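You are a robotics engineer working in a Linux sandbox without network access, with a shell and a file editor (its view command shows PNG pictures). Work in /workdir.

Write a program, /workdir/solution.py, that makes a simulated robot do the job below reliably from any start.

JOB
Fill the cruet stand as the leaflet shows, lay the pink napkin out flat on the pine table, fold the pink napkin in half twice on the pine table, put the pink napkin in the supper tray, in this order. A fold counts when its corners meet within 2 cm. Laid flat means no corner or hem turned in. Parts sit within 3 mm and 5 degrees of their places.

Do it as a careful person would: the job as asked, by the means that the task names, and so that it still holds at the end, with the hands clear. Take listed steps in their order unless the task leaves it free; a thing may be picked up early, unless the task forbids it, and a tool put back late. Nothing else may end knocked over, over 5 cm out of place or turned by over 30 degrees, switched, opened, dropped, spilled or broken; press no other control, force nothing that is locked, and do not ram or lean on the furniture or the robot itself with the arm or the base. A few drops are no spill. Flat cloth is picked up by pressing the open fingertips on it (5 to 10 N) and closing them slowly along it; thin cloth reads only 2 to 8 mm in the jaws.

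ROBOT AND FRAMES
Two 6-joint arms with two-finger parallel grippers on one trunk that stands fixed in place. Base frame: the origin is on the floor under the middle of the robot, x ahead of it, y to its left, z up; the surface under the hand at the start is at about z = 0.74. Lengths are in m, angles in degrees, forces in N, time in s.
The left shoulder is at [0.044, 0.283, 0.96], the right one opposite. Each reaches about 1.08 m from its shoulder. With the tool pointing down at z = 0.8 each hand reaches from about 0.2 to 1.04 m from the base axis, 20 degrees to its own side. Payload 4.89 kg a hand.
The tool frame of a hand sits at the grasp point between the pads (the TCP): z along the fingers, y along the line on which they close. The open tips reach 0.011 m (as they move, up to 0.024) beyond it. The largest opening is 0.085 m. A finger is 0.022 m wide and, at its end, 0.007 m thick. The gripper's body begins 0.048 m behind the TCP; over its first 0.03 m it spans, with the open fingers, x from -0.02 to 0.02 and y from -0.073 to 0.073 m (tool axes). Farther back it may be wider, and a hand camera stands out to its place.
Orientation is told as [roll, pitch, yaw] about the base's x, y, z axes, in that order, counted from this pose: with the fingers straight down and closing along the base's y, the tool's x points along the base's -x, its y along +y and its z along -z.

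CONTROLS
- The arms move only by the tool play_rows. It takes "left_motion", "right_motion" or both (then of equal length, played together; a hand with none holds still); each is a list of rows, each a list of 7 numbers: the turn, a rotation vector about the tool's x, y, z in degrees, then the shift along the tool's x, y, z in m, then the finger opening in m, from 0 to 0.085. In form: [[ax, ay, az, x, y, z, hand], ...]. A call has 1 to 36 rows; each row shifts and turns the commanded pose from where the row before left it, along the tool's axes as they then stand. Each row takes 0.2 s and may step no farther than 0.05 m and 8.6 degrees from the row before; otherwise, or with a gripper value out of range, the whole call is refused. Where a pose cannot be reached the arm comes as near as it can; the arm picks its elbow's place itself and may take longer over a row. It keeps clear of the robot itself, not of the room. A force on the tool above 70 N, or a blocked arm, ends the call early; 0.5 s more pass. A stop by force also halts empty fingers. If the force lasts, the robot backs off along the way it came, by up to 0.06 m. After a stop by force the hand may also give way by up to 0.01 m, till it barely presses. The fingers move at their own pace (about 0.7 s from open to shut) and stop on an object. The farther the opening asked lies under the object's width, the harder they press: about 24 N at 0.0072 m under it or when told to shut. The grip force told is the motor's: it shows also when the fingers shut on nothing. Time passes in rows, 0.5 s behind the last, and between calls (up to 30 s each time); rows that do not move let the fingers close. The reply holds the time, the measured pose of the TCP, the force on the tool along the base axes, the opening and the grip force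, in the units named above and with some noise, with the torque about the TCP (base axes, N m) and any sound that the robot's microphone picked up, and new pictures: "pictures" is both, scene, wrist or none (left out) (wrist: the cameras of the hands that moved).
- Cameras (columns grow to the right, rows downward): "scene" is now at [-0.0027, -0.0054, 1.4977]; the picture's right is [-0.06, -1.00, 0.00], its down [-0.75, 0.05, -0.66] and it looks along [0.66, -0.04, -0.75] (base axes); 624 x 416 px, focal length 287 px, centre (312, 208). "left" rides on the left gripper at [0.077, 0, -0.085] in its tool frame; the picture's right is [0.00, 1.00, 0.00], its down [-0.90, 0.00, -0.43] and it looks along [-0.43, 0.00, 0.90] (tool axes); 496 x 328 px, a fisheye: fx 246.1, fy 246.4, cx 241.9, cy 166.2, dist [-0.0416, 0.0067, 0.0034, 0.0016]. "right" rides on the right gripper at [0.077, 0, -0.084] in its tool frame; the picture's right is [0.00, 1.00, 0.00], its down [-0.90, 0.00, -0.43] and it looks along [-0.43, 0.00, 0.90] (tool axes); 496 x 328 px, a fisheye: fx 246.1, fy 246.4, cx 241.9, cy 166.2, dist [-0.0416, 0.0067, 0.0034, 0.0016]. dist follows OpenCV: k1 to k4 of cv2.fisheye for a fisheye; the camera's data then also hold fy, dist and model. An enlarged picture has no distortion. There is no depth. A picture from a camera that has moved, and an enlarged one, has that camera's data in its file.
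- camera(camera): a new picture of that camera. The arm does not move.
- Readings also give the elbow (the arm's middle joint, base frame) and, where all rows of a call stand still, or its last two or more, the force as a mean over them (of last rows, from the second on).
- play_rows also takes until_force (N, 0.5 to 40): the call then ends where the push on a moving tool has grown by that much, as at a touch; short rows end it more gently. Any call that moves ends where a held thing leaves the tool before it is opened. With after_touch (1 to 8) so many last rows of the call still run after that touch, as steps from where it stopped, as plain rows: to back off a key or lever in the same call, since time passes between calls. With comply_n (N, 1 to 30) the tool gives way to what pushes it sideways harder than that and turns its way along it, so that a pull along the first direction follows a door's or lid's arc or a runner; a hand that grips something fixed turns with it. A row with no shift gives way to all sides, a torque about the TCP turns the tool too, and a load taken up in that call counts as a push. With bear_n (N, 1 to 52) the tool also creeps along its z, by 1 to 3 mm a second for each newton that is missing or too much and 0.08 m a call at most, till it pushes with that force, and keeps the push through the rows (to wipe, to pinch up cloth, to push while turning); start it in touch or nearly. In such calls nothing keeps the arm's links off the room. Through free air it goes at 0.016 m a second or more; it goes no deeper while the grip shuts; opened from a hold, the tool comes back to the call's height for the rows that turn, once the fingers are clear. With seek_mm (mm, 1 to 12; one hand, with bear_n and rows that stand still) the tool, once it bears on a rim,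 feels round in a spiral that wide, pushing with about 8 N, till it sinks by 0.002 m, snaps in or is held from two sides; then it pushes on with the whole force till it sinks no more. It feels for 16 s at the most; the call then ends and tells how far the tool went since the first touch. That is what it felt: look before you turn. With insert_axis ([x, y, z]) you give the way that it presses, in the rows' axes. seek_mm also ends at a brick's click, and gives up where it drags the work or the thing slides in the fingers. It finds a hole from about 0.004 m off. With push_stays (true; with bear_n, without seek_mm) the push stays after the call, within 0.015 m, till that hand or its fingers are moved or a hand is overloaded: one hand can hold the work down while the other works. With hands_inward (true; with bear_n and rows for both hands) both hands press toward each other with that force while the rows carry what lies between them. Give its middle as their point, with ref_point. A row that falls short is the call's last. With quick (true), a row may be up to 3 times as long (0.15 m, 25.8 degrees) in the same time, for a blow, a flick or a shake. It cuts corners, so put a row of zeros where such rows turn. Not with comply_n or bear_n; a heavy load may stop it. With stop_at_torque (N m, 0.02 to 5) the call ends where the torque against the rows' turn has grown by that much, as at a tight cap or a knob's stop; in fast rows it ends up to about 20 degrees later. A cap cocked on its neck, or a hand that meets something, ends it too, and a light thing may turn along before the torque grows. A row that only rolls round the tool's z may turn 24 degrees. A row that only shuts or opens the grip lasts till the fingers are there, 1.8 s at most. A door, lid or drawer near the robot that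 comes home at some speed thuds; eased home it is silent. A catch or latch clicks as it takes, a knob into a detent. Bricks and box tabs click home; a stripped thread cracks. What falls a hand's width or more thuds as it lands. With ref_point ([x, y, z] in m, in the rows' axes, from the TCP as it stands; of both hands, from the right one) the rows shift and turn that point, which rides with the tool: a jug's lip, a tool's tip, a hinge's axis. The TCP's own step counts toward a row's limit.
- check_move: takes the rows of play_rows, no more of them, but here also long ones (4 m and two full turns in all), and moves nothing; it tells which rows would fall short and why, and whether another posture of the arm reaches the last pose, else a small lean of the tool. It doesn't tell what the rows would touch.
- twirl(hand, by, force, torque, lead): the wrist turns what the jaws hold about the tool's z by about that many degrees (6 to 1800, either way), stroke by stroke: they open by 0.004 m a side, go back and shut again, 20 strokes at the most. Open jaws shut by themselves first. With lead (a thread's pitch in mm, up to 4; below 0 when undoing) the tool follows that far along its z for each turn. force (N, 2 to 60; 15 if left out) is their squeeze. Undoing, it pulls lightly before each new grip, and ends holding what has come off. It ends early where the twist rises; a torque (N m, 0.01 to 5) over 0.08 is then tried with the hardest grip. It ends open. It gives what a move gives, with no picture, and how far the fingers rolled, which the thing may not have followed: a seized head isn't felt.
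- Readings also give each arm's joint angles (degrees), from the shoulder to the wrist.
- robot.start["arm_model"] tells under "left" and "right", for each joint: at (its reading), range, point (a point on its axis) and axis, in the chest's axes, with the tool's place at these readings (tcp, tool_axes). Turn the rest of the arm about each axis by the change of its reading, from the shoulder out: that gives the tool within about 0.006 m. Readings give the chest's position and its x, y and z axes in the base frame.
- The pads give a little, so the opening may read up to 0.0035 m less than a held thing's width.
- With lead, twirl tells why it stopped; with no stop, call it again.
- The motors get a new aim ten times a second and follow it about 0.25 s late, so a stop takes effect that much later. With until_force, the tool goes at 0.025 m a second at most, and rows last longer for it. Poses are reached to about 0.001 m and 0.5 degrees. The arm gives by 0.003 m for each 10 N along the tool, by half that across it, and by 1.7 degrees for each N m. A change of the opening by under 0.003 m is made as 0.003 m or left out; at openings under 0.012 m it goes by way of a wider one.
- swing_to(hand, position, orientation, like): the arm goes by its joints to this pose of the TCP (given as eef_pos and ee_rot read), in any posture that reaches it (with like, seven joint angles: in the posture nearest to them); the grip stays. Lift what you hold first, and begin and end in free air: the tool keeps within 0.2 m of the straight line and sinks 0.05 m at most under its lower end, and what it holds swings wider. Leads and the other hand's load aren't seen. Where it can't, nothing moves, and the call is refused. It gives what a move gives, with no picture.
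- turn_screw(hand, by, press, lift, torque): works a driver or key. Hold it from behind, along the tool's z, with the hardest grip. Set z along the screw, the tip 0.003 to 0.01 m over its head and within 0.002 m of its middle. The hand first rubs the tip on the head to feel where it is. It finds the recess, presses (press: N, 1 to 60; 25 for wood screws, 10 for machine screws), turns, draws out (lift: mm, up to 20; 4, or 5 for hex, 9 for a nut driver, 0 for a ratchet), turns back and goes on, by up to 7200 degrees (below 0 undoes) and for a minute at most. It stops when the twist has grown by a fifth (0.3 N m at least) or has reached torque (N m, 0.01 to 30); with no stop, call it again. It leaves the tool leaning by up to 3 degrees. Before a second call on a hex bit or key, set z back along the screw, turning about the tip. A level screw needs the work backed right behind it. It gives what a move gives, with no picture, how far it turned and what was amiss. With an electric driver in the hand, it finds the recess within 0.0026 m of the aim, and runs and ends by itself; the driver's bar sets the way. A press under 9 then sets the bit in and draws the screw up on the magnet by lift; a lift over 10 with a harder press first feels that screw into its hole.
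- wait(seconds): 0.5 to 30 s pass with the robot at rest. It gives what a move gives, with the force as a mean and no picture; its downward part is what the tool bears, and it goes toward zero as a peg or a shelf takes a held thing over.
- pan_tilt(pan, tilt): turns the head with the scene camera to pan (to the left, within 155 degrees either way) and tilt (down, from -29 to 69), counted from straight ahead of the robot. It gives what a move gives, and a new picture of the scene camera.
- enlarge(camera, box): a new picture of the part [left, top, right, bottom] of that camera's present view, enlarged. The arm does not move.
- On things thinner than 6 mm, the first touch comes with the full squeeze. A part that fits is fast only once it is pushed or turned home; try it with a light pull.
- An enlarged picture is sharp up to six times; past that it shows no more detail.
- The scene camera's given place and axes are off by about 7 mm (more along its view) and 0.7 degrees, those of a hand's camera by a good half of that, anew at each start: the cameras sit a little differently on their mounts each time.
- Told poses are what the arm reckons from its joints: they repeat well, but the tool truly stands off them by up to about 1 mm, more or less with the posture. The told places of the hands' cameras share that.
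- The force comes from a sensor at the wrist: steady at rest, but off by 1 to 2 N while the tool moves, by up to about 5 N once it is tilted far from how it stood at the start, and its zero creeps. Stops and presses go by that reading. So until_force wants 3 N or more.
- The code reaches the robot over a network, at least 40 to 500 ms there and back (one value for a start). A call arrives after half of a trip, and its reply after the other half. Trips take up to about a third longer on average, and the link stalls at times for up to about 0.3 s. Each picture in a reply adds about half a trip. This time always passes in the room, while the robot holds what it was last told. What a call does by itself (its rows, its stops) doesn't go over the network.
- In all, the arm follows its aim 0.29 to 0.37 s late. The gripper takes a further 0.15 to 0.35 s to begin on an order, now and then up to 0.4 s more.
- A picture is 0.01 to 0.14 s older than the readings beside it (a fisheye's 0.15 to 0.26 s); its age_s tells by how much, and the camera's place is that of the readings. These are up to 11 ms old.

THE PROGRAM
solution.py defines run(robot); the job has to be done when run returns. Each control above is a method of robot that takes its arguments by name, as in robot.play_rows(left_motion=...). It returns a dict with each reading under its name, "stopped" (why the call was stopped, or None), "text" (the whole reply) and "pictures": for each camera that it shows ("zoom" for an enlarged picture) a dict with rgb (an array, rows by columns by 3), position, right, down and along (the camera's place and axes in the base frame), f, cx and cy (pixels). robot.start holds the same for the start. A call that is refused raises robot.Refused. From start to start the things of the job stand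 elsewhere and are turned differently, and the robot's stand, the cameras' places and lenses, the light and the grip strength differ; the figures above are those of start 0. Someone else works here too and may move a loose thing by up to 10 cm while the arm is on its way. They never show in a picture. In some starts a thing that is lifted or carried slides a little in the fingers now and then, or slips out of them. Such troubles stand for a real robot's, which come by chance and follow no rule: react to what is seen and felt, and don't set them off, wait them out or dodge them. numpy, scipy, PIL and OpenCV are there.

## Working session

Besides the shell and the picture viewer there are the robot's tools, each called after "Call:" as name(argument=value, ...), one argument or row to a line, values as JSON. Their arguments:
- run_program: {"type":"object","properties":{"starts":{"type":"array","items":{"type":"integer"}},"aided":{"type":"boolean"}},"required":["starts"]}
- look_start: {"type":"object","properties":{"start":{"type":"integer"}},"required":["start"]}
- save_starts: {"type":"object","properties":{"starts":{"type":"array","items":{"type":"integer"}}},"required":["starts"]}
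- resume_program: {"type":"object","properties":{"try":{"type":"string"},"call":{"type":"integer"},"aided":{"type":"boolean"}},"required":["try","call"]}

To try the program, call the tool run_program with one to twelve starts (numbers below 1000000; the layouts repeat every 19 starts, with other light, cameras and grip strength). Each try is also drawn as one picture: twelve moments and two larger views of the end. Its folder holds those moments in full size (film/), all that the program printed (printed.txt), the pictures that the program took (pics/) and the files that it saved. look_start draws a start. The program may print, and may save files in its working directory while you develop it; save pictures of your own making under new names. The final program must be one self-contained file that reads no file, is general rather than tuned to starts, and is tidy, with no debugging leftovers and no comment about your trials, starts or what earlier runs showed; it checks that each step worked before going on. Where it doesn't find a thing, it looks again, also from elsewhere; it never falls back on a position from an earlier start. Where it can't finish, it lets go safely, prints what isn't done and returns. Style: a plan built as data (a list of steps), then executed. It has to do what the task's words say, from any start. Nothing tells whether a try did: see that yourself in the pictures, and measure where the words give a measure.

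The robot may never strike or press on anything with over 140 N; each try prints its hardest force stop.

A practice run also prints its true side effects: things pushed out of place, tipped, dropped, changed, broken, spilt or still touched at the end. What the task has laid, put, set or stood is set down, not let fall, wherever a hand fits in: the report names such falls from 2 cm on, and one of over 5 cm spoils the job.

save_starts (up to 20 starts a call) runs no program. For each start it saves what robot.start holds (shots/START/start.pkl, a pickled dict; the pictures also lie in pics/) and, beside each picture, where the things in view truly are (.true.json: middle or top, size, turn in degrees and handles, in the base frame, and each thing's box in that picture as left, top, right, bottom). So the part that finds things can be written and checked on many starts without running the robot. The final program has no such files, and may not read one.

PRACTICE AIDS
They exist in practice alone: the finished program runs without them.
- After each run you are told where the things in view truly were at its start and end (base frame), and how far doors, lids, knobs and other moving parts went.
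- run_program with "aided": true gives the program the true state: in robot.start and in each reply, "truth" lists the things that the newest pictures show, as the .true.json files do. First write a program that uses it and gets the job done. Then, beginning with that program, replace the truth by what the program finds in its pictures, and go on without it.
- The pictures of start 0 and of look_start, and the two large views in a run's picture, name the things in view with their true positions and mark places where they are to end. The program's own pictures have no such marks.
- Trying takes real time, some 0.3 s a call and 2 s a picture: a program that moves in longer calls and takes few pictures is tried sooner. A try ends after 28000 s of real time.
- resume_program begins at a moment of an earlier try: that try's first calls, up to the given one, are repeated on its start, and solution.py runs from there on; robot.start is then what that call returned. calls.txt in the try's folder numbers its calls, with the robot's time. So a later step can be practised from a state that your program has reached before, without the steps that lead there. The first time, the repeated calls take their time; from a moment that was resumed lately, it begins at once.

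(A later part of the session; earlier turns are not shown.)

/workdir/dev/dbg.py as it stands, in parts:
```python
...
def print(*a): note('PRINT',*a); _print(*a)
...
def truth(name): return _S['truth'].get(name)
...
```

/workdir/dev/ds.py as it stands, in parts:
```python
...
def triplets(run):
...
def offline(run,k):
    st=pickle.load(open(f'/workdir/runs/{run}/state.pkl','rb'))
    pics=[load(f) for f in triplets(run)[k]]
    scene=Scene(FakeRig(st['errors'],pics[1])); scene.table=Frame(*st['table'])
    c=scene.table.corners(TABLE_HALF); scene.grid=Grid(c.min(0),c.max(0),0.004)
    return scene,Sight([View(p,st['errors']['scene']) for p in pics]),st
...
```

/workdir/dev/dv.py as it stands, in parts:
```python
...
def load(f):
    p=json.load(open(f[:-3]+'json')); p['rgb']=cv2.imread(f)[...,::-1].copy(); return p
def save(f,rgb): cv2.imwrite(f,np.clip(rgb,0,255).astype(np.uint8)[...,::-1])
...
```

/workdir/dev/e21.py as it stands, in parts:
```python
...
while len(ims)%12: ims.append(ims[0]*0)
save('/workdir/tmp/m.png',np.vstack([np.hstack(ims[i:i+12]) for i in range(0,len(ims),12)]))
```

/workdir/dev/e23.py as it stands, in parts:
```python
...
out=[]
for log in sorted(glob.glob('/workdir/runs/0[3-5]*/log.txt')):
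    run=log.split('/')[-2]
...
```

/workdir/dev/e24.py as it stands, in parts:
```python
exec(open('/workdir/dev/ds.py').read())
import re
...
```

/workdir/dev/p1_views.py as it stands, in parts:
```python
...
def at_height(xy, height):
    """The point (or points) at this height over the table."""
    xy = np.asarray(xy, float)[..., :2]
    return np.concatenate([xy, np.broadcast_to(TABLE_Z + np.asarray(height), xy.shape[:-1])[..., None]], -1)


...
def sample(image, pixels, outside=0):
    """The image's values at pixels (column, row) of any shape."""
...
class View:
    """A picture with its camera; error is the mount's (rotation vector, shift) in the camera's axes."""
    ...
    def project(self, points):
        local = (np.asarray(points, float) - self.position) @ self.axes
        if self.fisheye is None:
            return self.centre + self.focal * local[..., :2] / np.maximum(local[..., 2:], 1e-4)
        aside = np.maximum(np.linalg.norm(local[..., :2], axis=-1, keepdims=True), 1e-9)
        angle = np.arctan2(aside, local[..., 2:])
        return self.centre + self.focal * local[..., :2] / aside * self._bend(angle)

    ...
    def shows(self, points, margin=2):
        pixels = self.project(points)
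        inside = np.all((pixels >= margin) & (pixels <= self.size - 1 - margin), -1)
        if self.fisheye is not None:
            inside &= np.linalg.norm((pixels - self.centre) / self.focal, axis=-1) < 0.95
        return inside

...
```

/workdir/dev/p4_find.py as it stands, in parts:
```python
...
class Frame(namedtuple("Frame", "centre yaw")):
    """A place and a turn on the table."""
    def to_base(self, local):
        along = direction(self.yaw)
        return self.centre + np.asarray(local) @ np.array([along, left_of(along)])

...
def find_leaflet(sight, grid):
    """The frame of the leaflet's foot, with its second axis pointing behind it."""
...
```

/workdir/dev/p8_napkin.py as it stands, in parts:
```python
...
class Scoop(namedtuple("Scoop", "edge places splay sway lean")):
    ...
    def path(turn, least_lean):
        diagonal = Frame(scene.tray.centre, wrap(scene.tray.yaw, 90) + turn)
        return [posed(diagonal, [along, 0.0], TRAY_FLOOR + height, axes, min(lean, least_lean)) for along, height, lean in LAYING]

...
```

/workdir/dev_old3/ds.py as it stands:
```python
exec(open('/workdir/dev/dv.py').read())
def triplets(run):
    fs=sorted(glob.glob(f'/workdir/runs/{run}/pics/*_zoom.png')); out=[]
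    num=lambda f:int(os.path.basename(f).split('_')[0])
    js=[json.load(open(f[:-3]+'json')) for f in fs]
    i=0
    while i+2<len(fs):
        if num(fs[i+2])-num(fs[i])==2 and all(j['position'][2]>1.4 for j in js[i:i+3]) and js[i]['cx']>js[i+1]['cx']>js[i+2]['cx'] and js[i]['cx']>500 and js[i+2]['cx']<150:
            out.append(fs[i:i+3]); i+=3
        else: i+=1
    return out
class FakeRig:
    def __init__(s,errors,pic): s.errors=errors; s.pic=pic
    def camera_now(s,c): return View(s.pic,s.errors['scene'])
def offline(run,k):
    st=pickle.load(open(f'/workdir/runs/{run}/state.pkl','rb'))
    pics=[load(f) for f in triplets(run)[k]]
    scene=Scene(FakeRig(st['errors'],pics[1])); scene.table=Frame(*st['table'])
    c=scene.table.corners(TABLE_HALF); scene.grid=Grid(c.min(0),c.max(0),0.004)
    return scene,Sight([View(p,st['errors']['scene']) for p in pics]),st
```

```bash
cd /workdir; sed -n 1,330p dev/p8_napkin.py
```

```text
# ---------------------------------------------------------------- taking hold of the napkin

PRESS_FORCE, EMPTY_JAWS = 8, 0.0008
OVERHANG, BITE = 0.021, 0.025
HANG_HEIGHT, MOST_SWAY = 0.325, 15
MOST_CURL = 0.022


class Spoilt(Trouble):
    """The napkin does not lie as an earlier step should have left it."""


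def tips_at(xy, height, axes, opening=0.0):
    """The pose with the fingertips at this height over the table."""
    return Pose(at_height(xy, height) - axes[:, 2] * fingertip(opening), axes, opening)


def across_edge(hand, splay=0.0):
    """The axes with which the fingers close along x and the hand's camera is on the outside; splay tips the wrist outwards."""
    return turn_about([1, 0, 0], -splay * SIDE[hand]) @ tool_axes(-90 * SIDE[hand])


def posed(frame, place, height, axes, lean=0.0, opening=0.0):
    """The fingertips at this place of the frame, with axes that turn with it; lean tips the hand along its first axis."""
    return tips_at(frame.to_base(place), height, turn_about([0, 0, 1], frame.yaw) @ turn_about([0, 1, 0], lean) @ axes, opening)


def hem_frame(left, right):
    """The frame in the middle between two points, with its first axis away from one who has them to the left and right."""
    return Frame((left[:2] + right[:2]) / 2, heading(left - right) - 90)


def steepest_lean(scene, poses_at, leans):
    """The first of these leans at which the hands are in reach and clear of the things on the table."""
    posts = scene.posts(cloth=False)
    for lean in leans:
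        poses = {hand: pose._replace(opening=0.025) for hand, pose in poses_at(lean).items()}
        leaving = {hand: drawn_back(pose) for hand, pose in poses.items()}
        if all(reach_to_spare(hand, leaving[hand].position, pose.axes) > 0.006 and room_left(hand_points(pose), posts) > 0.008
               for hand, pose in poses.items()) and scene.rig.reaches([poses, leaving]):
            return lean
    return leans[-1]


def check_held(rig, hands):
    note("  held", [(hand, rig.width(hand)) for hand in hands])
    for hand in hands:
        if rig.width(hand) < EMPTY_JAWS:
            raise Trouble(f"the {hand} hand does not hold the napkin")


def pinch_pose(scene, hand, xy, closing, opening, turn):
    """The pose just over a pinch, the way round that leaves the most room; turn is how the hand will turn afterwards."""
    posts = scene.posts(cloth=False)
    other = scene.rig.aim[HANDS[hand == "left"]].position

    def merit(pose):
        twist = min(twist_to_spare(hand, xy, yaw_of(pose.axes) + part) for part in (0.0, turn))
        camera_away = pose.axes[:, 0] @ unit(pose.position - other)
        return min(room_left(hand_points(pose), posts), 0.015) + 0.002 * camera_away + 0.001 * min(twist, 25)

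    return max((tips_at(xy, 0.007, tool_axes(yaw), opening) for yaw in wrap(heading(closing) + np.array([90, -90]))), key=merit)


def pinch(scene, hand, corner, outward):
    """Press the open fingertips on a corner and close them along it. Returns the axes that make the corner point outward."""
    rig = scene.rig
    for opening, force in ((0.046, 13), (0.052, 15), (0.058, 17)):
        def over(corner):
            turn = wrap(heading(outward) - heading(-corner.inward))
            return pinch_pose(scene, hand, corner.tip + (0.016 + opening / 2) * corner.inward, corner.inward, opening, turn), turn

        scene.travel({hand: raised(over(corner)[0], 0.09)})
        seen = sight_corner(scene, hand, corner, 0.03)
        if seen is None and corner.merit > OPEN_CORNER:
            raise Trouble("the napkin's corner is not where it was")
        corner = seen or corner
        pose, turn = over(corner)
        rig.go({hand: [raised(pose, 0.06), pose]}, speed=0.12)
        rig.move({hand: [Pose()] * 6}, bear_n=force)
        start = rig.aim[hand].position
        closing = [Pose(start + np.append(corner.inward, 0) * (opening - gap) / 4, None, gap) for gap in np.linspace(opening, 0.007, 6)]
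        rig.move({hand: closing}, rest=1, bear_n=force)
        rig.grip({hand: 0.0})
        rig.persist({hand: [Pose(at_height(rig.aim[hand].position, 0.05))]}, speed=0.06)
        note("  pinch", hand, opening, rig.width(hand) * 1000)
        if rig.width(hand) > EMPTY_JAWS + 0.0004:
            return turn_about([0, 0, 1], turn) @ pose.axes
        rig.let_go([hand], 0.04)
    raise Trouble("the fingers got no hold of the napkin's corner")


def finger_poses(fingers, frame, height):
    """fingers gives each hand's place, axes and opening in the frame of a flat thing."""
    return {hand: posed(frame, place, height, axes, opening=opening) for hand, (place, axes, opening) in fingers.items()}


def slide(rig, fingers, start, goal, level):
    """Press the fingertips on the flat thing under them, whose top is at this level, and move it from one frame to another."""
    def poses(part, height):
        return finger_poses(fingers, start.towards(goal, part), level + height)

    rig.go(in_step([poses(0, 0.025)]), speed=0.12)
    if rig.move(in_step([poses(0, 0.009)]), until_force=8):
        raise Trouble("the fingertips met something in their way")
    rig.move({hand: [Pose()] * 6 for hand in fingers}, bear_n=PRESS_FORCE)
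    sunk = {hand: rig.aim[hand].position[2] - pose.position[2] for hand, pose in poses(0, 0.0).items()}
    way = max(distance(poses(0, 0)[hand].position, poses(1, 0)[hand].position) for hand in fingers)
    count = int(max(way / 0.012, abs(wrap(goal.yaw - start.yaw)) / 5, 2))
    rig.persist(in_step([{hand: raised(pose, sunk[hand]) for hand, pose in poses(part, 0.0).items()}
                         for part in np.arange(1, count + 1) / count]), speed=0.1, rest=1, bear_n=PRESS_FORCE)
    rig.persist(in_step([poses(1, 0.06)]))


def slide_napkin(scene, cloth, fingers, start, goal, marks=None, level=0.0):
    """Slide the napkin if it still lies as it was seen. marks are two pairs of a hand and a corner, by which the start is set right."""
    scene.travel(finger_poses(fingers, start, level + 0.07))
    if marks:
        seen = [sight_corner(scene, hand, corner, 0.02) for hand, corner in marks]
        moved = not any(seen)
        expected = hem_frame(*(corner.tip for _, corner in marks))
        found = hem_frame(*((sighted or corner).tip for sighted, (_, corner) in zip(seen, marks)))
        start = Frame(found.to_base(expected.to_local(start.centre)), start.yaw + found.yaw - expected.yaw)
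    else:
        now = look_at_napkin(scene, cloth.centre)
        moved = now is not None and now.area_beside(cloth) > 0.002
        note("  beside", now and now.area_beside(cloth))
    if moved:
        raise Trouble("the napkin is not where it was")
    slide(scene.rig, fingers, start, goal, level)


def slide_hem_over_edge(scene, cloth, hem, span, marks=None):
    """Slide the napkin, with the hands this far apart behind the hem, till that hangs over the table's edge."""
    fingers = {hand: ([0.04, span / 2 * SIDE[hand]], across_edge(hand), 0.0) for hand in HANDS}
    slide_napkin(scene, cloth, fingers, hem, Frame(scene.bed.to_base([-OVERHANG, 0.0]), scene.bed.yaw), marks)


class Scoop(namedtuple("Scoop", "edge places splay sway lean")):
    """How hands at their places along the table's edge get one finger under what hangs over it.

    splay tips the wrists apart, and sway tips them both away from the nearer shoulder.
    """

    def axes(self):
        return {hand: across_edge(hand, self.splay - self.sway * SIDE[hand] * np.sign(self.edge.centre[1])) for hand in self.places}

    def poses(self, depth, height, opening=WIDE_OPEN):
        """The hands with the outer fingertip so far in from the edge and so high."""
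        inner = direction(-self.lean) * opening / 2
        return {hand: posed(self.edge, [depth + inner[0], self.places[hand]], height + inner[1], axes, self.lean, opening)
                for hand, axes in self.axes().items()}

    def approach(self):
        """From above, round the hem and under it, as deep as the inner finger allows."""
        dip = WIDE_OPEN * np.sin(np.radians(self.lean)) + 0.0105
        return [self.poses(-0.025, 0.05), self.poses(-0.03, -0.01), self.poses(-0.022, dip), self.poses(-0.004, dip)]

    def closing(self):
        return [self.poses(-0.004, 0.002)] + [self.poses(0.002, 0.006, opening) for opening in np.linspace(WIDE_OPEN, 0.008, 9)]


def scoop(scene, places, leans=(-30,), inset=None):
    """Take what hangs over the table's edge by its two faces, and return the hands' axes.

    With an inset the hands take it so far in from its sides, as their cameras see those.
    """
    rig, bed = scene.rig, scene.bed
    splay = np.interp(places["left"] - places["right"], [0.12, 0.2], [9, 0]) if len(places) > 1 else 0
    tighter = Frame(bed.to_base([-0.005, 0.008 * np.sign(bed.centre[1])]), bed.yaw)
    ways = (Scoop(bed, places, splay, sway, lean) for lean in leans for sway in (0, 5, 10, MOST_SWAY))
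    way = next((way for way in ways if rig.reaches(way._replace(edge=tighter).approach())), None)
    if way is None:
        raise Trouble("the hands cannot get under the table's edge")
    scene.travel(way.approach()[0])
    for hand in places if inset else ():
        side = Corner(bed.to_base([0.0, places[hand] + inset * SIDE[hand]]), direction(bed.yaw - 45 * SIDE[hand]), 0.0)
        side = sight_corner(scene, hand, side, 0.02)
        if side is None:
            raise Trouble("the napkin does not hang over the table's edge")
        way = way._replace(places={**way.places, hand: bed.to_local(side.tip)[1] - inset * SIDE[hand]})
        overhang = overhang_at(rig.picture(hand), Frame(bed.to_base([0.0, way.places[hand]]), bed.yaw))
        note("  sticks out", overhang)
        if overhang < scene.least_overhang:
            scene.least_overhang -= 0.0015
            raise Spoilt("the hem droops too much for a finger to lift it")
    rig.go(in_step(way.approach()[1:-1]), speed=0.1)
    rig.go(in_step(way.approach()[-1:] + way.closing()), speed=0.05)
    rig.go(in_step([way.poses(0.002, 0.006, 0.0)]), rest=4)
    gauge(scene, f"scooped {way.lean} {way.sway}")
    check_held(rig, places)
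    return way.axes()


def draw_onto_bed(scene, hands):
    """Bring what these hands hold aloft of the napkin down on the bed, so that the rest of it trails onto the table."""
    rig = scene.rig
    middle = np.mean([rig.tips(hand) for hand in hands], 0)
    stations = [at_height(scene.bed.to_base([depth, 0.0]), height)
                for depth, height in ((-0.02, max(middle[2] - TABLE_Z, 0.13)), (-0.02, 0.13), (0.1, 0.07), (0.29, 0.03))]
    rig.move({hand: [Pose(rig.aim[hand].position + station - middle) for station in stations] for hand in hands}, speed=0.15)


# ---------------------------------------------------------------- the bed: the napkin's place at the table's near edge

BED_DEPTH, ROOM_WANTED = NAPKIN + 0.018, 0.024


def choose_bed(scene):
    """The stretch of the table's near edge with the most room for the napkin and the hands, and how much that is."""
    posts = scene.posts(cloth=False)
    sheet = box_corners(np.linspace(0, BED_DEPTH, 21), np.linspace(-NAPKIN / 2, NAPKIN / 2, 21), [0])[:, :2]
    places, axes = {hand: 0.125 * SIDE[hand] for hand in HANDS}, {hand: across_edge(hand) for hand in HANDS}
    options = []
    for across in np.arange(-0.2, 0.201, 0.01):
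        bed = Frame(scene.table.to_base([-TABLE_HALF[0], scene.table.to_local([0.5, across])[1]]), scene.table.yaw)
        scooping = Scoop(bed, places, 0, MOST_SWAY, -30).approach()
        if all(reach_to_spare(hand, pose.position, pose.axes) > 0.033 for poses in scooping for hand, pose in poses.items()):
            laying = [posed(bed, [BED_DEPTH - BITE, places[hand]], 0.016, axes[hand], 20, 0.025) for hand in HANDS]
            room = room_left(np.vstack([at_height(bed.to_base(sheet), 0.0), *map(hand_points, laying)]), posts)
            options.append((min(room, 0.04) + 0.2 * room - 0.08 * abs(across), room, bed))
    if not options:
        raise Trouble("the table's near edge is out of reach")
    _, room, bed = max(options, key=lambda option: option[0])
    return bed, room


def tray_hand(scene):
    return HANDS[int(scene.tray.centre[1] < 0)]


def tray_has_moved(scene):
    """Look at the tray once more, past the arm that is over it."""
    known = scene.tray
    sight = Sight([scene.rig.close_up("scene", box_around(known.centre, 0.28))])
    scene.tray = find_tray(sight, Grid.around(known.centre, 0.32, 0.004), known) or known
    return scene.tray is not known


def shift_tray(scene, goal):
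    """Slide the empty tray to this frame with the fingertips on its floor."""
    start, fingers = scene.tray, {tray_hand(scene): ([0.0, 0.0], tool_axes(), 0.07)}
    scene.travel(finger_poses(fingers, start, 0.08))
    if tray_has_moved(scene):
        raise Trouble("the tray is not where it was")
    scene.tray_home = scene.tray_home or start
    slide(scene.rig, fingers, start, Frame(goal.centre, start.yaw + wrap(goal.yaw - start.yaw, 180)), TRAY_FLOOR)
    scene.look_over("stand", "tray")
    note("  tray slid", scene.tray, goal)
    if not scene.tray.is_near(goal, 0.025, 12, 180):
        raise Trouble("the tray has not followed the fingers")


def make_room(scene):
    """Choose the bed; where the tray leaves too little room for it, slide the tray aside for the time being."""
    scene.look_over("stand", "tray")
    tray, aside = scene.tray, SIDE[tray_hand(scene)] * left_of(direction(scene.table.yaw))
    options = []
    for shift in (0.0, 0.06, 0.09, 0.12):
        scene.tray = Frame(tray.centre + shift * aside, tray.yaw)
        if not shift or scene.is_open_table(scene.tray.corners(TRAY_HALF)).all():
            bed, room = choose_bed(scene)
            options.append((min(room, ROOM_WANTED) - 0.05 * shift - 0.003 * (shift > 0), bed, scene.tray, room))
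    _, scene.bed, goal, room = max(options, key=lambda option: option[0])
    note("  bed", scene.bed, room, goal.centre - tray.centre)
    scene.tray = tray
    if distance(goal.centre, tray.centre) > 0:
        shift_tray(scene, goal)


def put_tray_back(scene):
    if scene.tray_home:
        scene.look_over("stand", "tray")
        shift_tray(scene, scene.tray_home)
        scene.tray_home = None


def see_napkin(scene):
    """Take the hands aside and look for the napkin on its bed, else all over the table."""
    scene.lift_hands(HANDS)
    scene.travel({hand: Pose(at_height(scene.bed.to_base([0.08, 0.38 * SIDE[hand]]), 0.22), tool_axes(-45 * SIDE[hand])) for hand in HANDS})
    around = scene.bed.to_base([NAPKIN / 2, 0.0])
    cloth = look_at_napkin(scene, around)
    if cloth is None or np.abs(cloth.outline - around).max() > 0.23:
        scene.look_over("stand", "tray", "napkin")
        cloth = look_at_napkin(scene, scene.cloth.mean(0))
    if cloth is None:
        raise Trouble("the napkin is not in sight")
    return cloth


def find_napkin(scene):
    """See the napkin; what hangs over the table's edge is first drawn back onto it."""
    for _ in range(4):
        cloth = see_napkin(scene)
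        overhang = -scene.bed.to_local(cloth.outline)[:, 0].min()
        if overhang < 0.006:
            return cloth
        note("  overhang", overhang)
        start = Frame(cloth.centre, scene.bed.yaw)
        inside = ndimage.distance_transform_edt(cloth.mask) * cloth.grid.cell
        margin = min(0.8 * inside.max(), 0.05)
        places = start.to_local(cloth.grid.xy[inside >= margin])
        fingers = {HANDS[int(cloth.centre[1] < 0)]: (places[np.argmax(places[:, 0] - np.abs(places[:, 1]) / 2)], tool_axes(), 1.5 * margin)}
        slide_napkin(scene, cloth, fingers, start, Frame(start.to_base([overhang + 0.018, 0.0]), start.yaw))
    raise Trouble("the napkin hangs over the table's edge")


def check_folded(cloth, times):
    if not cloth.is_folded(times, 0.015 if times else MOST_CURL):
        raise Spoilt(f"the napkin does not lie {('flat', 'folded in half', 'folded in four')[times]}")
    return cloth


# ---------------------------------------------------------------- laying the napkin out

HANDS_APART = 0.225
LAYERED, NEARLY_FLAT = 0.65, 0.96       # shares of the napkin's area that lie open


def pair_merit(cloth, left, right):
    """How likely two corners are to be the ends of one hem that lies open, and to lie well for the hands."""
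    span = distance(left.tip, right.tip)
    if not 0.08 < span < NAPKIN + 0.02:
        return -1.0
    hem = hem_frame(left.tip, right.tip)
    depth = hem.to_local(cloth.outline)[:, 0]
    uncrossed = direction(hem.yaw)[0]
```

```bash
cd /workdir; sed -n 331,640p dev/p8_napkin.py
```

```text
    whole = (span > NAPKIN - 0.014) * (1.2 + 0.5 * (min(left.merit, right.merit) > OPEN_CORNER))
    return (left.merit + right.merit + span + whole - 8 * min(depth.max(), -depth.min())
            + 0.6 * uncrossed + 0.4 * uncrossed * np.sign(depth.mean()) - 3 * max(-uncrossed - 0.1, 0.0))


def corners_on_table(scene, cloth):
    corners = [corner for corner in cloth.corners if scene.bed.to_local(corner.tip + 0.03 * corner.inward)[0] > -0.005]
    if len(corners) < 2:
        raise Trouble("the napkin shows no two corners")
    return corners


def pinch_pair(scene, cloth, left, right):
    """Pinch two corners, drawing the first one away if the other hand needs the room. Returns the axes for hanging."""
    rig = scene.rig
    way = -np.sign(hem_frame(left.tip, right.tip).to_local(cloth.centre)[0])
    outwards = {hand: unit([way, SIDE[hand]]) for hand in HANDS}
    corners = {"left": left, "right": right}
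    first, second = sorted(HANDS, key=lambda hand: -corners[hand].merit)
    axes = {first: pinch(scene, first, corners[first], outwards[first])}
    apart = corners[first].tip - corners[second].tip
    outward = heading(unit(apart) + [0, SIDE[first] * np.clip((0.26 - np.linalg.norm(apart)) / 0.06, 0.0, 1.0)])
    posts = scene.posts(cloth=False)

    def room(goal):
        pose = tips_at(goal, 0.035, axes[first])
        return min(0.015, room_left(hand_points(pose), posts), reach_to_spare(first, pose.position), scene.bed.to_local(goal)[0] - 0.03)

    goal = max((corners[second].tip + max(HANDS_APART, np.linalg.norm(apart) - 0.04) * direction(outward + turn)
                for turn in (0, 15, -15, 30, -30)), key=room)
    rig.go({first: [tips_at(goal, 0.035, axes[first])]}, speed=0.1)
    check_held(rig, [first])
    cloth = look_at_napkin(scene, cloth.centre, 0.22)
    others = [corner for corner in (cloth.corners if cloth else []) if distance(corner.tip + 0.03 * corner.inward, goal) > 0.15]
    corner = max(others, default=corners[second], key=lambda corner: corner.merit - 8 * distance(corner.tip, corners[second].tip))
    axes[second] = pinch(scene, second, corner, outwards[second])
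    return axes


def hang_and_sweep(scene, axes, leans, opening):
    """Lift the napkin by two corners, draw the hem taut, and pull it onto the bed over the table's edge, which smooths it."""
    rig, bed = scene.rig, scene.bed
    tips = [rig.tips(hand) for hand in HANDS]
    hem = hem_frame(*tips)
    span = np.clip(distance(*tips) - 0.01, min(distance(*tips), 0.17), NAPKIN - 0.08)
    depth = float(np.clip(bed.to_local(hem.centre)[0], 0.04, 0.2))

    def poses(depth, height, lean=0.0):
        return {hand: posed(bed, [depth, span / 2 * SIDE[hand]], height, axes[hand], lean) for hand in HANDS}

    halfway = hem.towards(Frame(bed.to_base([depth, 0.0]), bed.yaw), 0.5)
    turning = {hand: tips_at(halfway.to_base([0.0, span / 2 * SIDE[hand]]), 0.1, halfway_between(rig.aim[hand].axes, pose.axes))
               for hand, pose in poses(depth, 0.16).items()}
    rig.go(in_step([turning, poses(depth, 0.16), poses(0.06, HANG_HEIGHT)]), speed=0.18)
    check_held(rig, HANDS)
    span = NAPKIN
    rig.move(in_step([poses(0.06, HANG_HEIGHT)]), speed=0.01, until_force=3)
    span = distance(*map(rig.tips, HANDS)) - 0.005
    note("  taut", span)
    check_held(rig, HANDS)
    end = BED_DEPTH - BITE
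    lean = steepest_lean(scene, lambda lean: poses(end, 0.016, lean), leans)
    rig.go(in_step([poses(0.06, HANG_HEIGHT), poses(-0.02, HANG_HEIGHT), poses(-0.02, 0.13)]), speed=0.18)
    rig.go(in_step([poses(0.05, 0.085), poses(0.13, 0.05, lean / 2), poses(end - 0.03, 0.03, lean), poses(end, 0.016, lean)]), speed=0.12)
    check_held(rig, HANDS)
    note("  lean", lean)
    rig.let_go(HANDS, opening)


def widest_front(scene, cloth):
    """The frame in the middle of the near side's widest stretch that two hands can take, and the span of that."""
    fronts = [cloth.front(scene.bed.yaw + turn) for turn in sorted(range(-50, 51, 5), key=abs)]
    front = max(fronts, key=lambda front: distance(*front) * (0.85 + 0.15 * direction(hem_frame(*front).yaw)[0]))
    return hem_frame(*front), min(distance(*front), NAPKIN - 0.056)


def spread_by_front(scene, cloth, hem, span):
    slide_hem_over_edge(scene, cloth, hem, span - 0.012)
    hang_and_sweep(scene, scoop(scene, {hand: span / 2 * SIDE[hand] for hand in HANDS}), (40, 30, 20, 10), 0.02)


def spread_by_corners(scene, cloth, choice):
    pairs = sorted(itertools.permutations(corners_on_table(scene, cloth), 2), key=lambda pair: -pair_merit(cloth, *pair))
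    note("  pair", pairs[choice % len(pairs)])
    hang_and_sweep(scene, pinch_pair(scene, cloth, *pairs[choice % len(pairs)]), (20, 10, 0), 0.05)


def shake_out(scene, cloth, choice):
    """Lift the napkin by the tip of a fold alone, so that its layers fall apart, and lay it down again."""
    rig = scene.rig
    corners = sorted(corners_on_table(scene, cloth), key=lambda corner: corner.merit + corner.inward @ unit(corner.tip - cloth.centre))
    corner = corners[choice % len(corners)]
    hand = HANDS[int(scene.bed.to_local(corner.tip)[1] < 0)]
    axes = pinch(scene, hand, corner, direction(scene.bed.yaw))
    rig.go({hand: [tips_at(cloth.centre, 0.2, axes), tips_at(scene.bed.to_base([0.06, 0.0]), 0.38, axes)]}, speed=0.18, rest=5)
    check_held(rig, [hand])
    draw_onto_bed(scene, [hand])
    rig.let_go([hand], 0.05)


def spread_once(scene, cloth):
    """One round: by the near side if that lies open enough, else by two corners. What has failed or brought no gain is varied."""
    share, (hem, span) = cloth.area / NAPKIN ** 2, widest_front(scene, cloth)
    stuck, misses = share < scene.share_to_beat, scene.misses
    note("  front", hem, span, share, stuck, misses)
    scene.misses += 1
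    if stuck and share < LAYERED:
        shake_out(scene, cloth, misses // 2)
        scene.share_to_beat = 0.0
    elif not stuck and span > (0.15 if share > 0.55 else 0.235) and misses % 3 < 2:
        spread_by_front(scene, cloth, hem, span)
        scene.share_to_beat = min(share + 0.02, NEARLY_FLAT)
    else:
        spread_by_corners(scene, cloth, misses // 3)
        scene.share_to_beat = min(share + 0.02, LAYERED)
    scene.misses, scene.hem_tried = 0, False


def spread_napkin(scene):
    """Spread the napkin round by round. A slight curl of a corner passes only once more rounds have not taken it out.

    A round also brings the far hem to the front, so one is made after a fold from the near hem has failed.
    """
    play = 0.014
    for _ in range(9):
        cloth = find_napkin(scene)
        if cloth.is_folded(0, play) and not scene.hem_tried:
            return
        if cloth.is_folded(0, MOST_CURL):
            play = min(play + 0.003, MOST_CURL)
        spread_once(scene, cloth)
    raise Trouble("the napkin does not lie flat")


# ---------------------------------------------------------------- folding

PULL_BACK, MEETING, SPRING_BACK, MOST_BITE = 0.05, 0.009, 0.002, 0.039

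# How the held end comes down on the other: how far short of its goal, how high, and what share of the last lean.
DESCENT = ((0.13, 0.12, 0.35), (0.063, 0.08, 0.8), (0.026, 0.04, 1.0))


def bite_of(scene, hand, stripe, layers):
    """How much of the napkin's end the fingers have taken, told by how far ahead of them its first stripe lies."""
    fingertips = Frame(scene.rig.tips(hand)[:2], scene.bed.yaw)
    return stripe - stripe_ahead(scene.rig.picture(hand), fingertips, 0.0025 * layers)


def fold_over(scene, width, lengths, stripe, layers):
    """Take the end that hangs over the edge and lay it on the far one.

    lengths are those of the left and right side; stripe is how far from that end the first stripe runs.
    """
    rig, bed = scene.rig, scene.bed
    inset = 0.032 if layers == 1 else 0.018
    scene.share_to_beat, scene.hem_tried = LAYERED, True
    axes = scoop(scene, {hand: (width / 2 - inset) * SIDE[hand] for hand in HANDS}, inset=inset)
    bites = np.array([bite_of(scene, hand, stripe, layers) for hand in HANDS])
    note("  bites", bites, stripe)
    if bites.max() > MOST_BITE or max(map(rig.width, HANDS)) > 0.0023 + 0.0004 * layers:
        raise Spoilt("the napkin's end is doubled in the fingers")
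    bites = np.maximum(bites, 0.015)
    across = np.array([bed.to_local(rig.tips(hand))[1] for hand in HANDS])
    outwards = inset * np.array([SIDE[hand] for hand in HANDS])
    far = np.column_stack([np.array(lengths) - bites - PULL_BACK, across + outwards])

    def poses(depths, height, lean, shift=0.0):
        return {hand: posed(bed, [depth, place + shift], height, axes[hand], lean) for hand, depth, place in zip(HANDS, depths, across)}

    def over_goal(short, height, lean):
        return poses(far[:, 0] - bites + SPRING_BACK - short, height, lean, np.mean(far[:, 1] - outwards - across))

    def far_corners():
        check_held(rig, HANDS)
        expected = [Corner(bed.to_base(place), -direction(bed.yaw + 45 * SIDE[hand]), 0.0) for hand, place in zip(HANDS, far)]
        return np.array([bed.to_local((sight_corner(scene, hand, corner, 0.03) or corner).tip) for hand, corner in zip(HANDS, expected)])

    lean = steepest_lean(scene, lambda lean: over_goal(-0.01, 0.016, lean), (45, 38, 30, 20))
    rig.go(in_step([poses([-PULL_BACK] * 2, 0.03, 0), poses([0.0] * 2, 0.075, 0)]), speed=0.1)
    lead = np.zeros(2)
    for last_landing in (False, True):
        short, height, share = DESCENT[0]
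        rig.go(in_step([over_goal(short, height, share * lean)]), speed=0.1, rest=2)
        far = far_corners()
        rig.go(in_step([over_goal(short - lead, height, share * lean) for short, height, share in DESCENT[1:]]
                       + [over_goal(0.0, 0.016, lean)]), speed=0.08, rest=2)
        gaps = np.maximum(far_corners()[:, 0] - far[:, 0], 0.0)
        note("  lean", lean, "gaps", gaps)
        gauge(scene, "landed")
        if last_landing or gaps.max() < MEETING:
            break
        lead += np.maximum(gaps - 0.001, 0.0)
        far[:, 0] += gaps
        rig.go(in_step([over_goal(short, height, share * lean) for short, height, share in DESCENT[:0:-1]]), speed=0.1)
    rig.let_go(HANDS, 0.016 + 0.004 * layers)
    cloth = check_folded(find_napkin(scene), layers)
    note("  top stripe", cloth.first_stripe(2), stripe, mm(cloth.sides()), cloth.sides()[1::2].sum() - np.mean(lengths))
    if max(cloth.sides()[1::2].sum() - np.mean(lengths), abs(cloth.first_stripe(2) - stripe)) > 0.02:
        raise Spoilt("the corners of the fold do not meet")
    if any(map(cloth.is_creased_near, cloth.quad()[2:])):
        raise Spoilt("a corner of the fold is turned in")


def first_fold(scene):
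    cloth = check_folded(find_napkin(scene), 0)
    width, right, _, left = cloth.sides()
    corners = cloth.quad_corners()[:2]
    slide_hem_over_edge(scene, cloth, hem_frame(*(corner.tip for corner in corners)), width - 0.07, list(zip(HANDS, corners)))
    fold_over(scene, width, (left, right), cloth.first_stripe(0), 1)


def second_fold(scene):
    """Turn the folded napkin till one end hangs over the edge, and fold that end over."""
    bed, cloth = scene.bed, check_folded(find_napkin(scene), 1)
    corners, tips, sides = cloth.quad_corners(), cloth.quad(), cloth.sides()
    half = max(sides[0] + sides[2], sides[1] + sides[3]) / 4
    if sides[0] > sides[1]:
        near, far = HANDS if bed.centre[1] > 0 else HANDS[::-1]
        along, stripe = SIDE[near] * (tips[1] + tips[2] - tips[0] - tips[3]), cloth.first_stripe(2 + SIDE[near])
        marks = list(zip(HANDS, corners[:2]))
        scene.open_way = direction(bed.yaw + 45 * SIDE[near])
    else:
        near, far = HANDS
        along, stripe = tips[2] + tips[3] - tips[0] - tips[1], cloth.first_stripe(0)
        marks = [(near, corners[0]), (far, corners[2])]
    fingers = {near: ([0.04 - half, 0.0], tool_axes(0), 0.0), far: ([half - 0.04, 0.0], tool_axes(90 * SIDE[near]), 0.0)}
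    slide_napkin(scene, cloth, fingers, Frame(tips.mean(0), heading(along)), Frame(bed.to_base([half - OVERHANG, 0.0]), bed.yaw), marks)
    gauge(scene, "turned")
    fold_over(scene, NAPKIN / 2, (2 * half, 2 * half), stripe, 2)


# ---------------------------------------------------------------- into the tray

CORNER_OVERHANG = 0.026

# How the napkin is laid down while it hangs from its open corner: the fingertips' place along
# the tray's diagonal, their height over its floor, and the hand's lean.
LAYING = ((0.15, 0.225, 0), (0.11, 0.18, -10), (0.04, 0.115, -25), (-0.03, 0.055, -40), (-0.075, 0.016, -40))


def turn_corner_to_edge(scene):
    """Slide the folded napkin till its four corners hang over the edge together. Returns their place along the edge."""
    bed, hand, cloth = scene.bed, tray_hand(scene), check_folded(see_napkin(scene), 2)
    if scene.tray.holds(cloth.outline, TRAY_HALF).any():
        raise Spoilt("the napkin lies on the tray's rim")
    centre, tip = cloth.quad().mean(0), max(cloth.quad(), key=scene.open_way.dot)
    half = distance(centre, tip)
    posts = np.vstack([scene.posts(cloth=False), tray_posts(scene.tray_home or scene.tray)])

    def room(across):
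        berth = ring(at_height(bed.to_base([half - CORNER_OVERHANG, across]), 0.0), half, np.arange(-90, 91, 10))[0]
        return min(room_left(berth, posts), 0.03) + 0.01 * across * SIDE[hand]

    start = Frame(centre, heading(centre - tip))
    across = max(SIDE[hand] * np.arange(-0.1, 0.041, 0.01), key=room)
    goal = Frame(bed.to_base([half - CORNER_OVERHANG, across]), bed.yaw)
    depth, place = bed.to_local(tip)
    note("  corner", depth, place, across, room(across))
    if abs(depth + CORNER_OVERHANG) < 0.006 and start.is_near(goal, 0.03, 12):
        return place
    slide_napkin(scene, cloth, {hand: ([0.0, 0.0], tool_axes(-45 * np.sign(start.yaw)), WIDE_OPEN)}, start, goal, level=0.004)
    scene.open_way = -direction(bed.yaw)
    gauge(scene, "slid")
    return across


def laying_path(scene, hand, axes):
    """The poses that lay the hanging napkin square into the tray, along the diagonal that the arm reaches best."""
    posts = scene.posts(cloth=False)

    def path(turn, least_lean):
        diagonal = Frame(scene.tray.centre, wrap(scene.tray.yaw, 90) + turn)
        return [posed(diagonal, [along, 0.0], TRAY_FLOOR + height, axes, min(lean, least_lean)) for along, height, lean in LAYING]

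    def merit(poses):
        return min(0.008, *(min(reach_to_spare(hand, pose.position, pose.axes), room_left(hand_points(pose), posts)) for pose in poses))

    return max((path(turn * SIDE[hand], least_lean) for least_lean in (0, -12, -25) for turn in (45, -45)), key=merit)


def lies_in_tray(scene):
    scene.look_over("stand", "tray")
    cloth = look_at_napkin(scene, scene.tray.centre)
    if cloth is not None:
        note("  in tray", mm(scene.tray.to_local(cloth.centre)), mm(TRAY_HALF - np.abs(scene.tray.to_local(cloth.outline)).max(0)))
    return cloth is not None and cloth.is_folded(2, 0.024) and scene.tray.holds(cloth.outline, TRAY_HALF + 0.005).all()


def put_in_tray(scene):
    """Take the folded napkin by all four corners, and lay it into the tray."""
    if lies_in_tray(scene):
        return
    rig, bed, hand = scene.rig, scene.bed, tray_hand(scene)
    place = turn_corner_to_edge(scene)
    axes = scoop(scene, {hand: place}, leans=(-40, -35, -30))[hand]
    rig.go({hand: [posed(bed, [0.0, place], 0.06, axes, -20), posed(bed, [0.08, place], 0.23, axes)]}, speed=0.12)
    for _ in range(3):
        check_held(rig, [hand])
        path = laying_path(scene, hand, axes)
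        rig.go({hand: path[:1]}, speed=0.15, rest=3)
        if not tray_has_moved(scene):
            break
    check_held(rig, [hand])
    gauge(scene, "hanging")
    rig.go({hand: path[1:]}, speed=0.07, rest=1)
    gauge(scene, "laid")
    rig.let_go([hand], 0.028)
    if not lies_in_tray(scene):
        raise Spoilt("the napkin does not lie folded in the tray")
```

```bash
cd /workdir; cat > dev/e25.py <<'E'
exec(open('/workdir/dev/ds.py').read())
seen={}
for d in sorted(glob.glob('/workdir/runs/0[3-5]*')):
    run=os.path.basename(d); s=int(run.split('start')[1])
    if s in seen or not os.path.exists(d+'/state.pkl'): continue
    try:
        st=pickle.load(open(d+'/state.pkl','rb')); t=triplets(run)
        if not st.get('leaflet') or not t: continue
        L=Frame(*st['leaflet']); u,v=np.meshgrid(np.linspace(-0.21,0.21,400),np.linspace(0.27,0,250))
        P=at_height(L.to_base(np.stack([u,0.3*v],-1)),v)
        best=max((View(load(f),st['errors']['scene']) for f in t[0]),key=lambda w:w.shows(P).mean())
        im=sample(best.rgb,best.project(P)); cv2.putText(im,str(s),(5,240),0,0.8,(255,0,0),2); seen[s]=im
    except Exception as e: pass
ims=[seen[k] for k in sorted(seen)]; print(sorted(seen))
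while len(ims)%5: ims.append(np.zeros_like(ims[0]))
save('/workdir/tmp/m.png',np.vstack([np.hstack(ims[i:i+5]) for i in range(0,len(ims),5)]))
E
python3 dev/e25.py
```

```text
[0, 1, 2, 3, 4, 5, 6, 7, 8, 9, 10, 11, 12, 13, 14, 15, 16, 17, 18, 23, 36]
```

View /workdir/tmp/m.png

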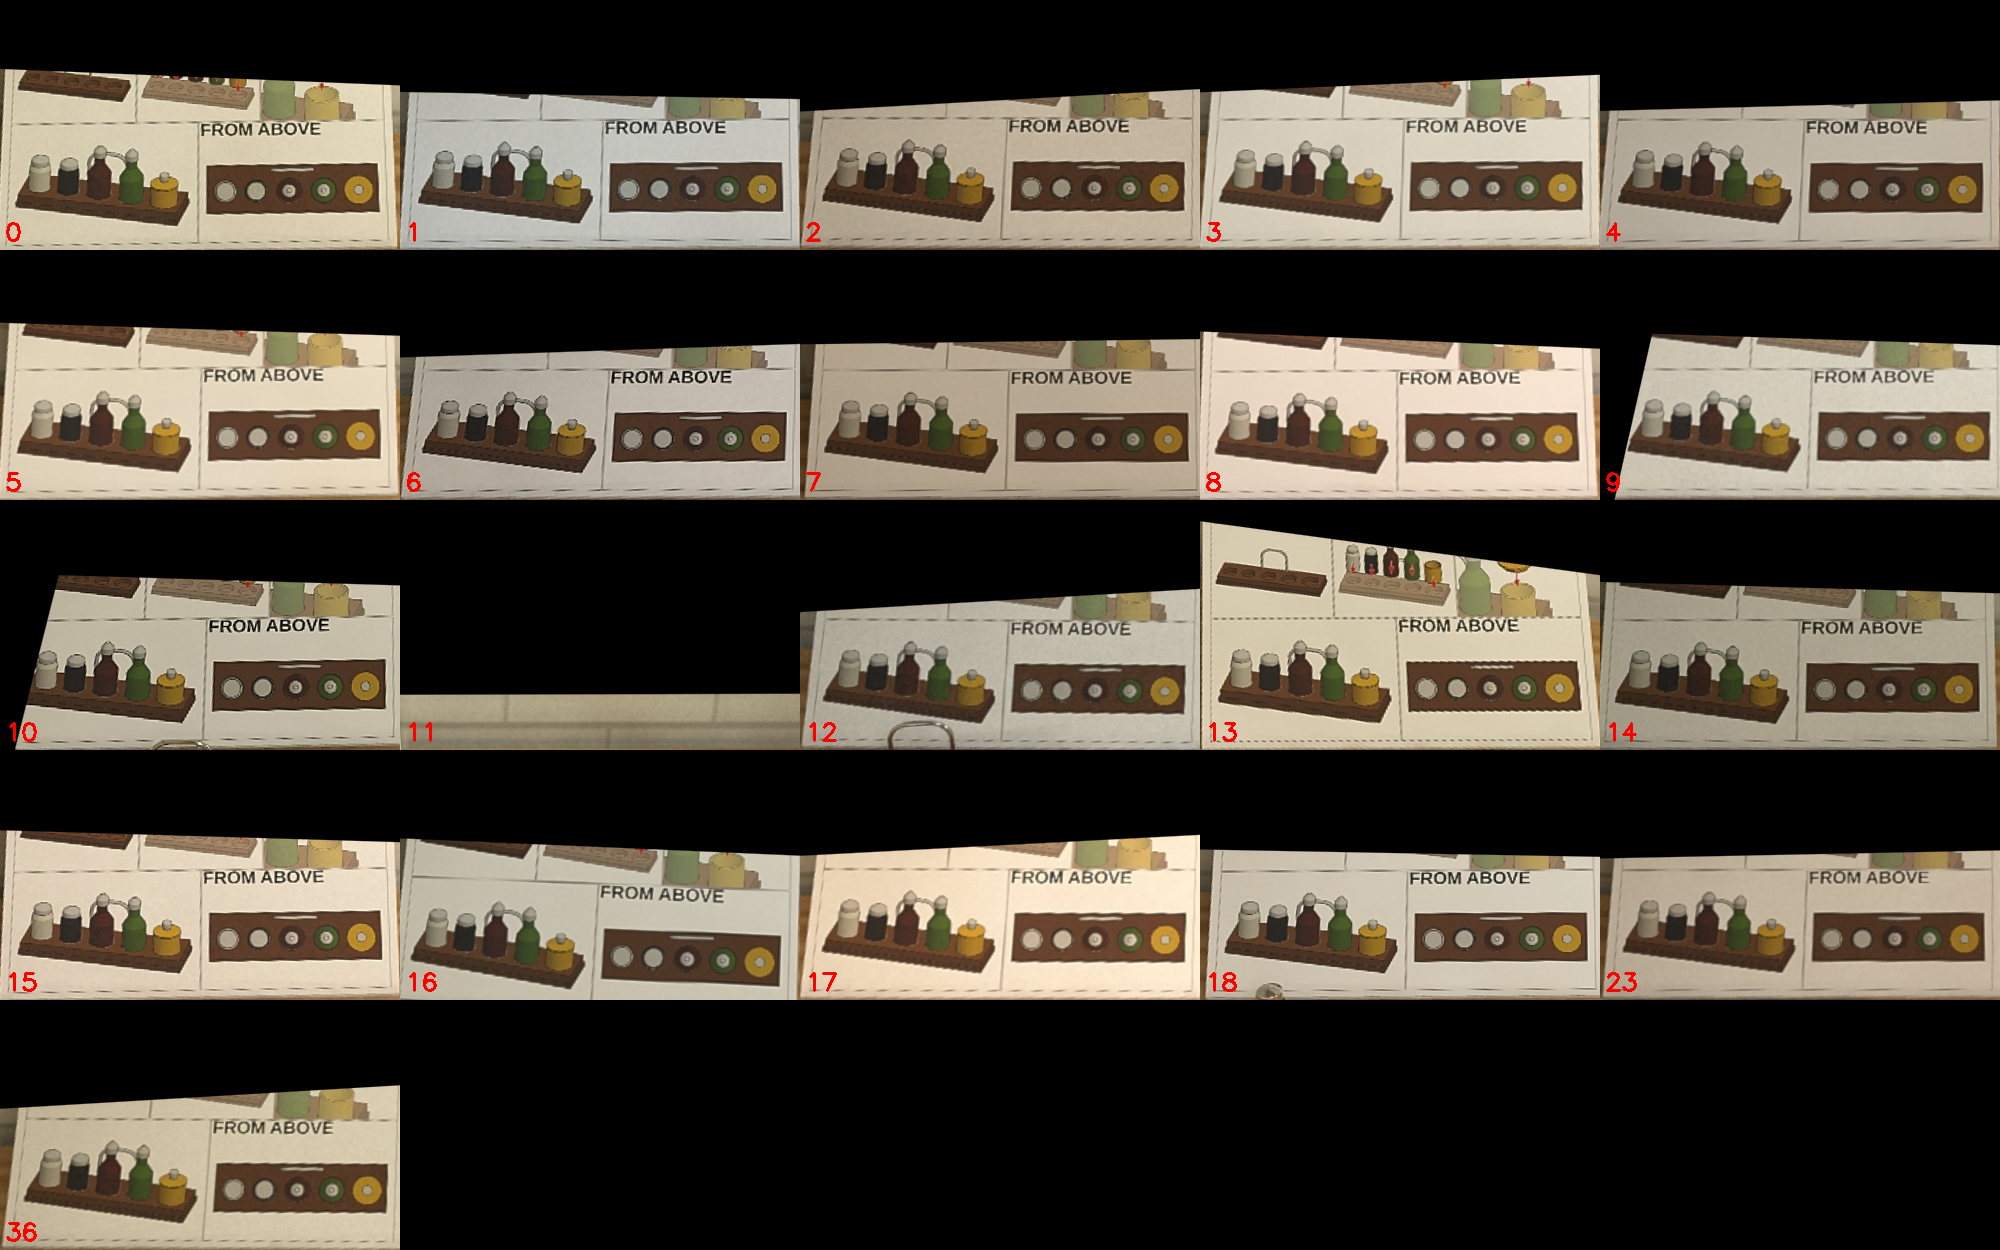

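```bash
cd /workdir; cat > dev/e26.py <<'E'
exec(open('/workdir/dev/ds.py').read())
def note(*a): pass
_mb=match_boxes
last={}
def match_boxes(*a):
    r=_mb(*a); last['r']=r; return r
for d in sorted(glob.glob('/workdir/runs/0[45]*')):
    run=os.path.basename(d)
    if not os.path.exists(d+'/state.pkl') or run[:3] not in sys.argv[1].split(','): continue
    st=pickle.load(open(d+'/state.pkl','rb')); t=triplets(run)
    tr=json.load(open(d+'/truth.json')); tr=[x for x in (tr or []) if x['name']=='cruet leaflet']
    out=[]
    for k in range(len(t)):
        scene,sight,_=offline(run,k); find_leaflet(sight,scene.grid); s,f=last['r']; out.append((round(s,2),np.round(f.centre,2).tolist(),f.yaw))
    print(run,tr and (tr[0]['centre'][:2],tr[0]['yaw']),st['leaflet'],*out,sep='\n   ' if len(sys.argv)>2 else ' ')
E
ls -d runs/*start11; python3 dev/e26.py 048,051 | cut -c1-420
```

```text
runs/004_start11
runs/009_start11
runs/010_start11
runs/011_start11
runs/012_start11
runs/013_start11
runs/014_start11
runs/039_start11
runs/048_start11
runs/051_start11
048_start11 [] (array([ 1.147, -0.334]), -90.0) (1.3, [0.87, 0.1], -86.0) (1.3, [0.87, 0.1], -86.0)
048_start13 ([0.904, 0.001], -78.0) (array([ 0.812, -0.016]), -78.0) (1.31, [0.81, -0.02], -78.0) (1.31, [0.81, -0.02], -78.0) (1.31, [0.81, -0.02], -78.0) (1.31, [0.81, -0.02], -78.0) (1.31, [0.81, -0.02], -78.0) (1.31, [0.81, -0.02], -78.0) (1.31, [0.81, -0.02], -78.0) (1.31, [0.81, -0.02], -78.0) (1.31, [0.81, -0.02], -78.0) (1.31, [0.81, -0.02], -78.0)
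048_start2 [] (array([0.848, 0.25 ]), -90.0) (1.27, [0.85, 0.25], -90.0) (1.26, [0.85, 0.25], -90.0) (1.26, [0.85, 0.25], -90.0) (1.26, [0.85, 0.25], -90.0) (1.26, [0.85, 0.25], -90.0) (1.26, [0.85, 0.25], -90.0) (1.26, [0.85, 0.25], -90.0) (1.26, [0.85, 0.25], -90.0)
048_start3 [] (array([0.9119, 0.1116]), -94.0) (1.28, [0.91, 0.11], -94.0) (1.28, [0.91, 0.12], -94.0) (1.28, [0.91, 0.12], -94.0)
048_start4 [] (array([0.9013, 0.215 ]), -90.0) (1.27, [0.9, 0.22], -90.0)
048_start6 [] (array([0.903, 0.336]), -90.0) (1.27, [0.9, 0.34], -90.0)
051_start10 ([0.985, 0.164], -91.0) (array([0.8934, 0.1736]), -92.0) (1.24, [0.89, 0.17], -92.0) (1.24, [0.89, 0.17], -92.0) (1.2, [0.89, 0.17], -92.0) (1.2, [0.89, 0.17], -92.0) (1.2, [0.89, 0.17], -92.0) (1.2, [0.89, 0.17], -92.0) (1.2, [0.89, 0.17], -92.0) (1.2, [0.89, 0.17], -92.0)
051_start11 [] (array([0.8747, 0.0999]), -86.0) (1.3, [0.87, 0.1], -86.0) (1.29, [0.87, 0.1], -86.0) (1.29, [0.87, 0.1], -86.0) (1.28, [0.87, 0.1], -86.0) (1.28, [0.87, 0.1], -86.0)
051_start4 [] (array([0.8996, 0.2034]), -90.0) (1.27, [0.9, 0.2], -90.0) (1.27, [0.9, 0.2], -90.0) (1.26, [0.9, 0.2], -90.0) (1.25, [0.9, 0.2], -90.0) (1.25, [0.9, 0.2], -90.0)
051_start7 [] (array([0.9785, 0.0675]), -94.0) (1.26, [0.98, 0.07], -94.0) (1.26, [0.98, 0.07], -94.0) (1.25, [0.98, 0.07], -94.0) (1.25, [0.98, 0.07], -94.0) (1.25, [0.98, 0.07], -94.0)
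051_start8 [] (array([0.9439, 0.0182]), -90.0) (1.27, [0.94, 0.02], -90.0) (1.27, [0.94, 0.02], -90.0) (1.23, [0.94, 0.02], -90.0) (1.23, [0.94, 0.02], -90.0) (1.23, [0.94, 0.02], -90.0) (1.23, [0.94, 0.02], -90.0) (1.23, [0.94, 0.02], -90.0) (1.23, [0.94, 0.02], -90.0) (1.23, [0.94, 0.02], -90.0)
051_start9 [] (array([0.9367, 0.2312]), -88.0) (1.24, [0.93, 0.24], -88.0) (1.25, [0.93, 0.24], -88.0) (1.16, [0.94, 0.23], -88.0) (1.16, [0.94, 0.23], -88.0) (1.16, [0.94, 0.23], -88.0) (1.16, [0.94, 0.23], -88.0) (1.16, [0.94, 0.23], -88.0) (1.16, [0.94, 0.23], -88.0)
```

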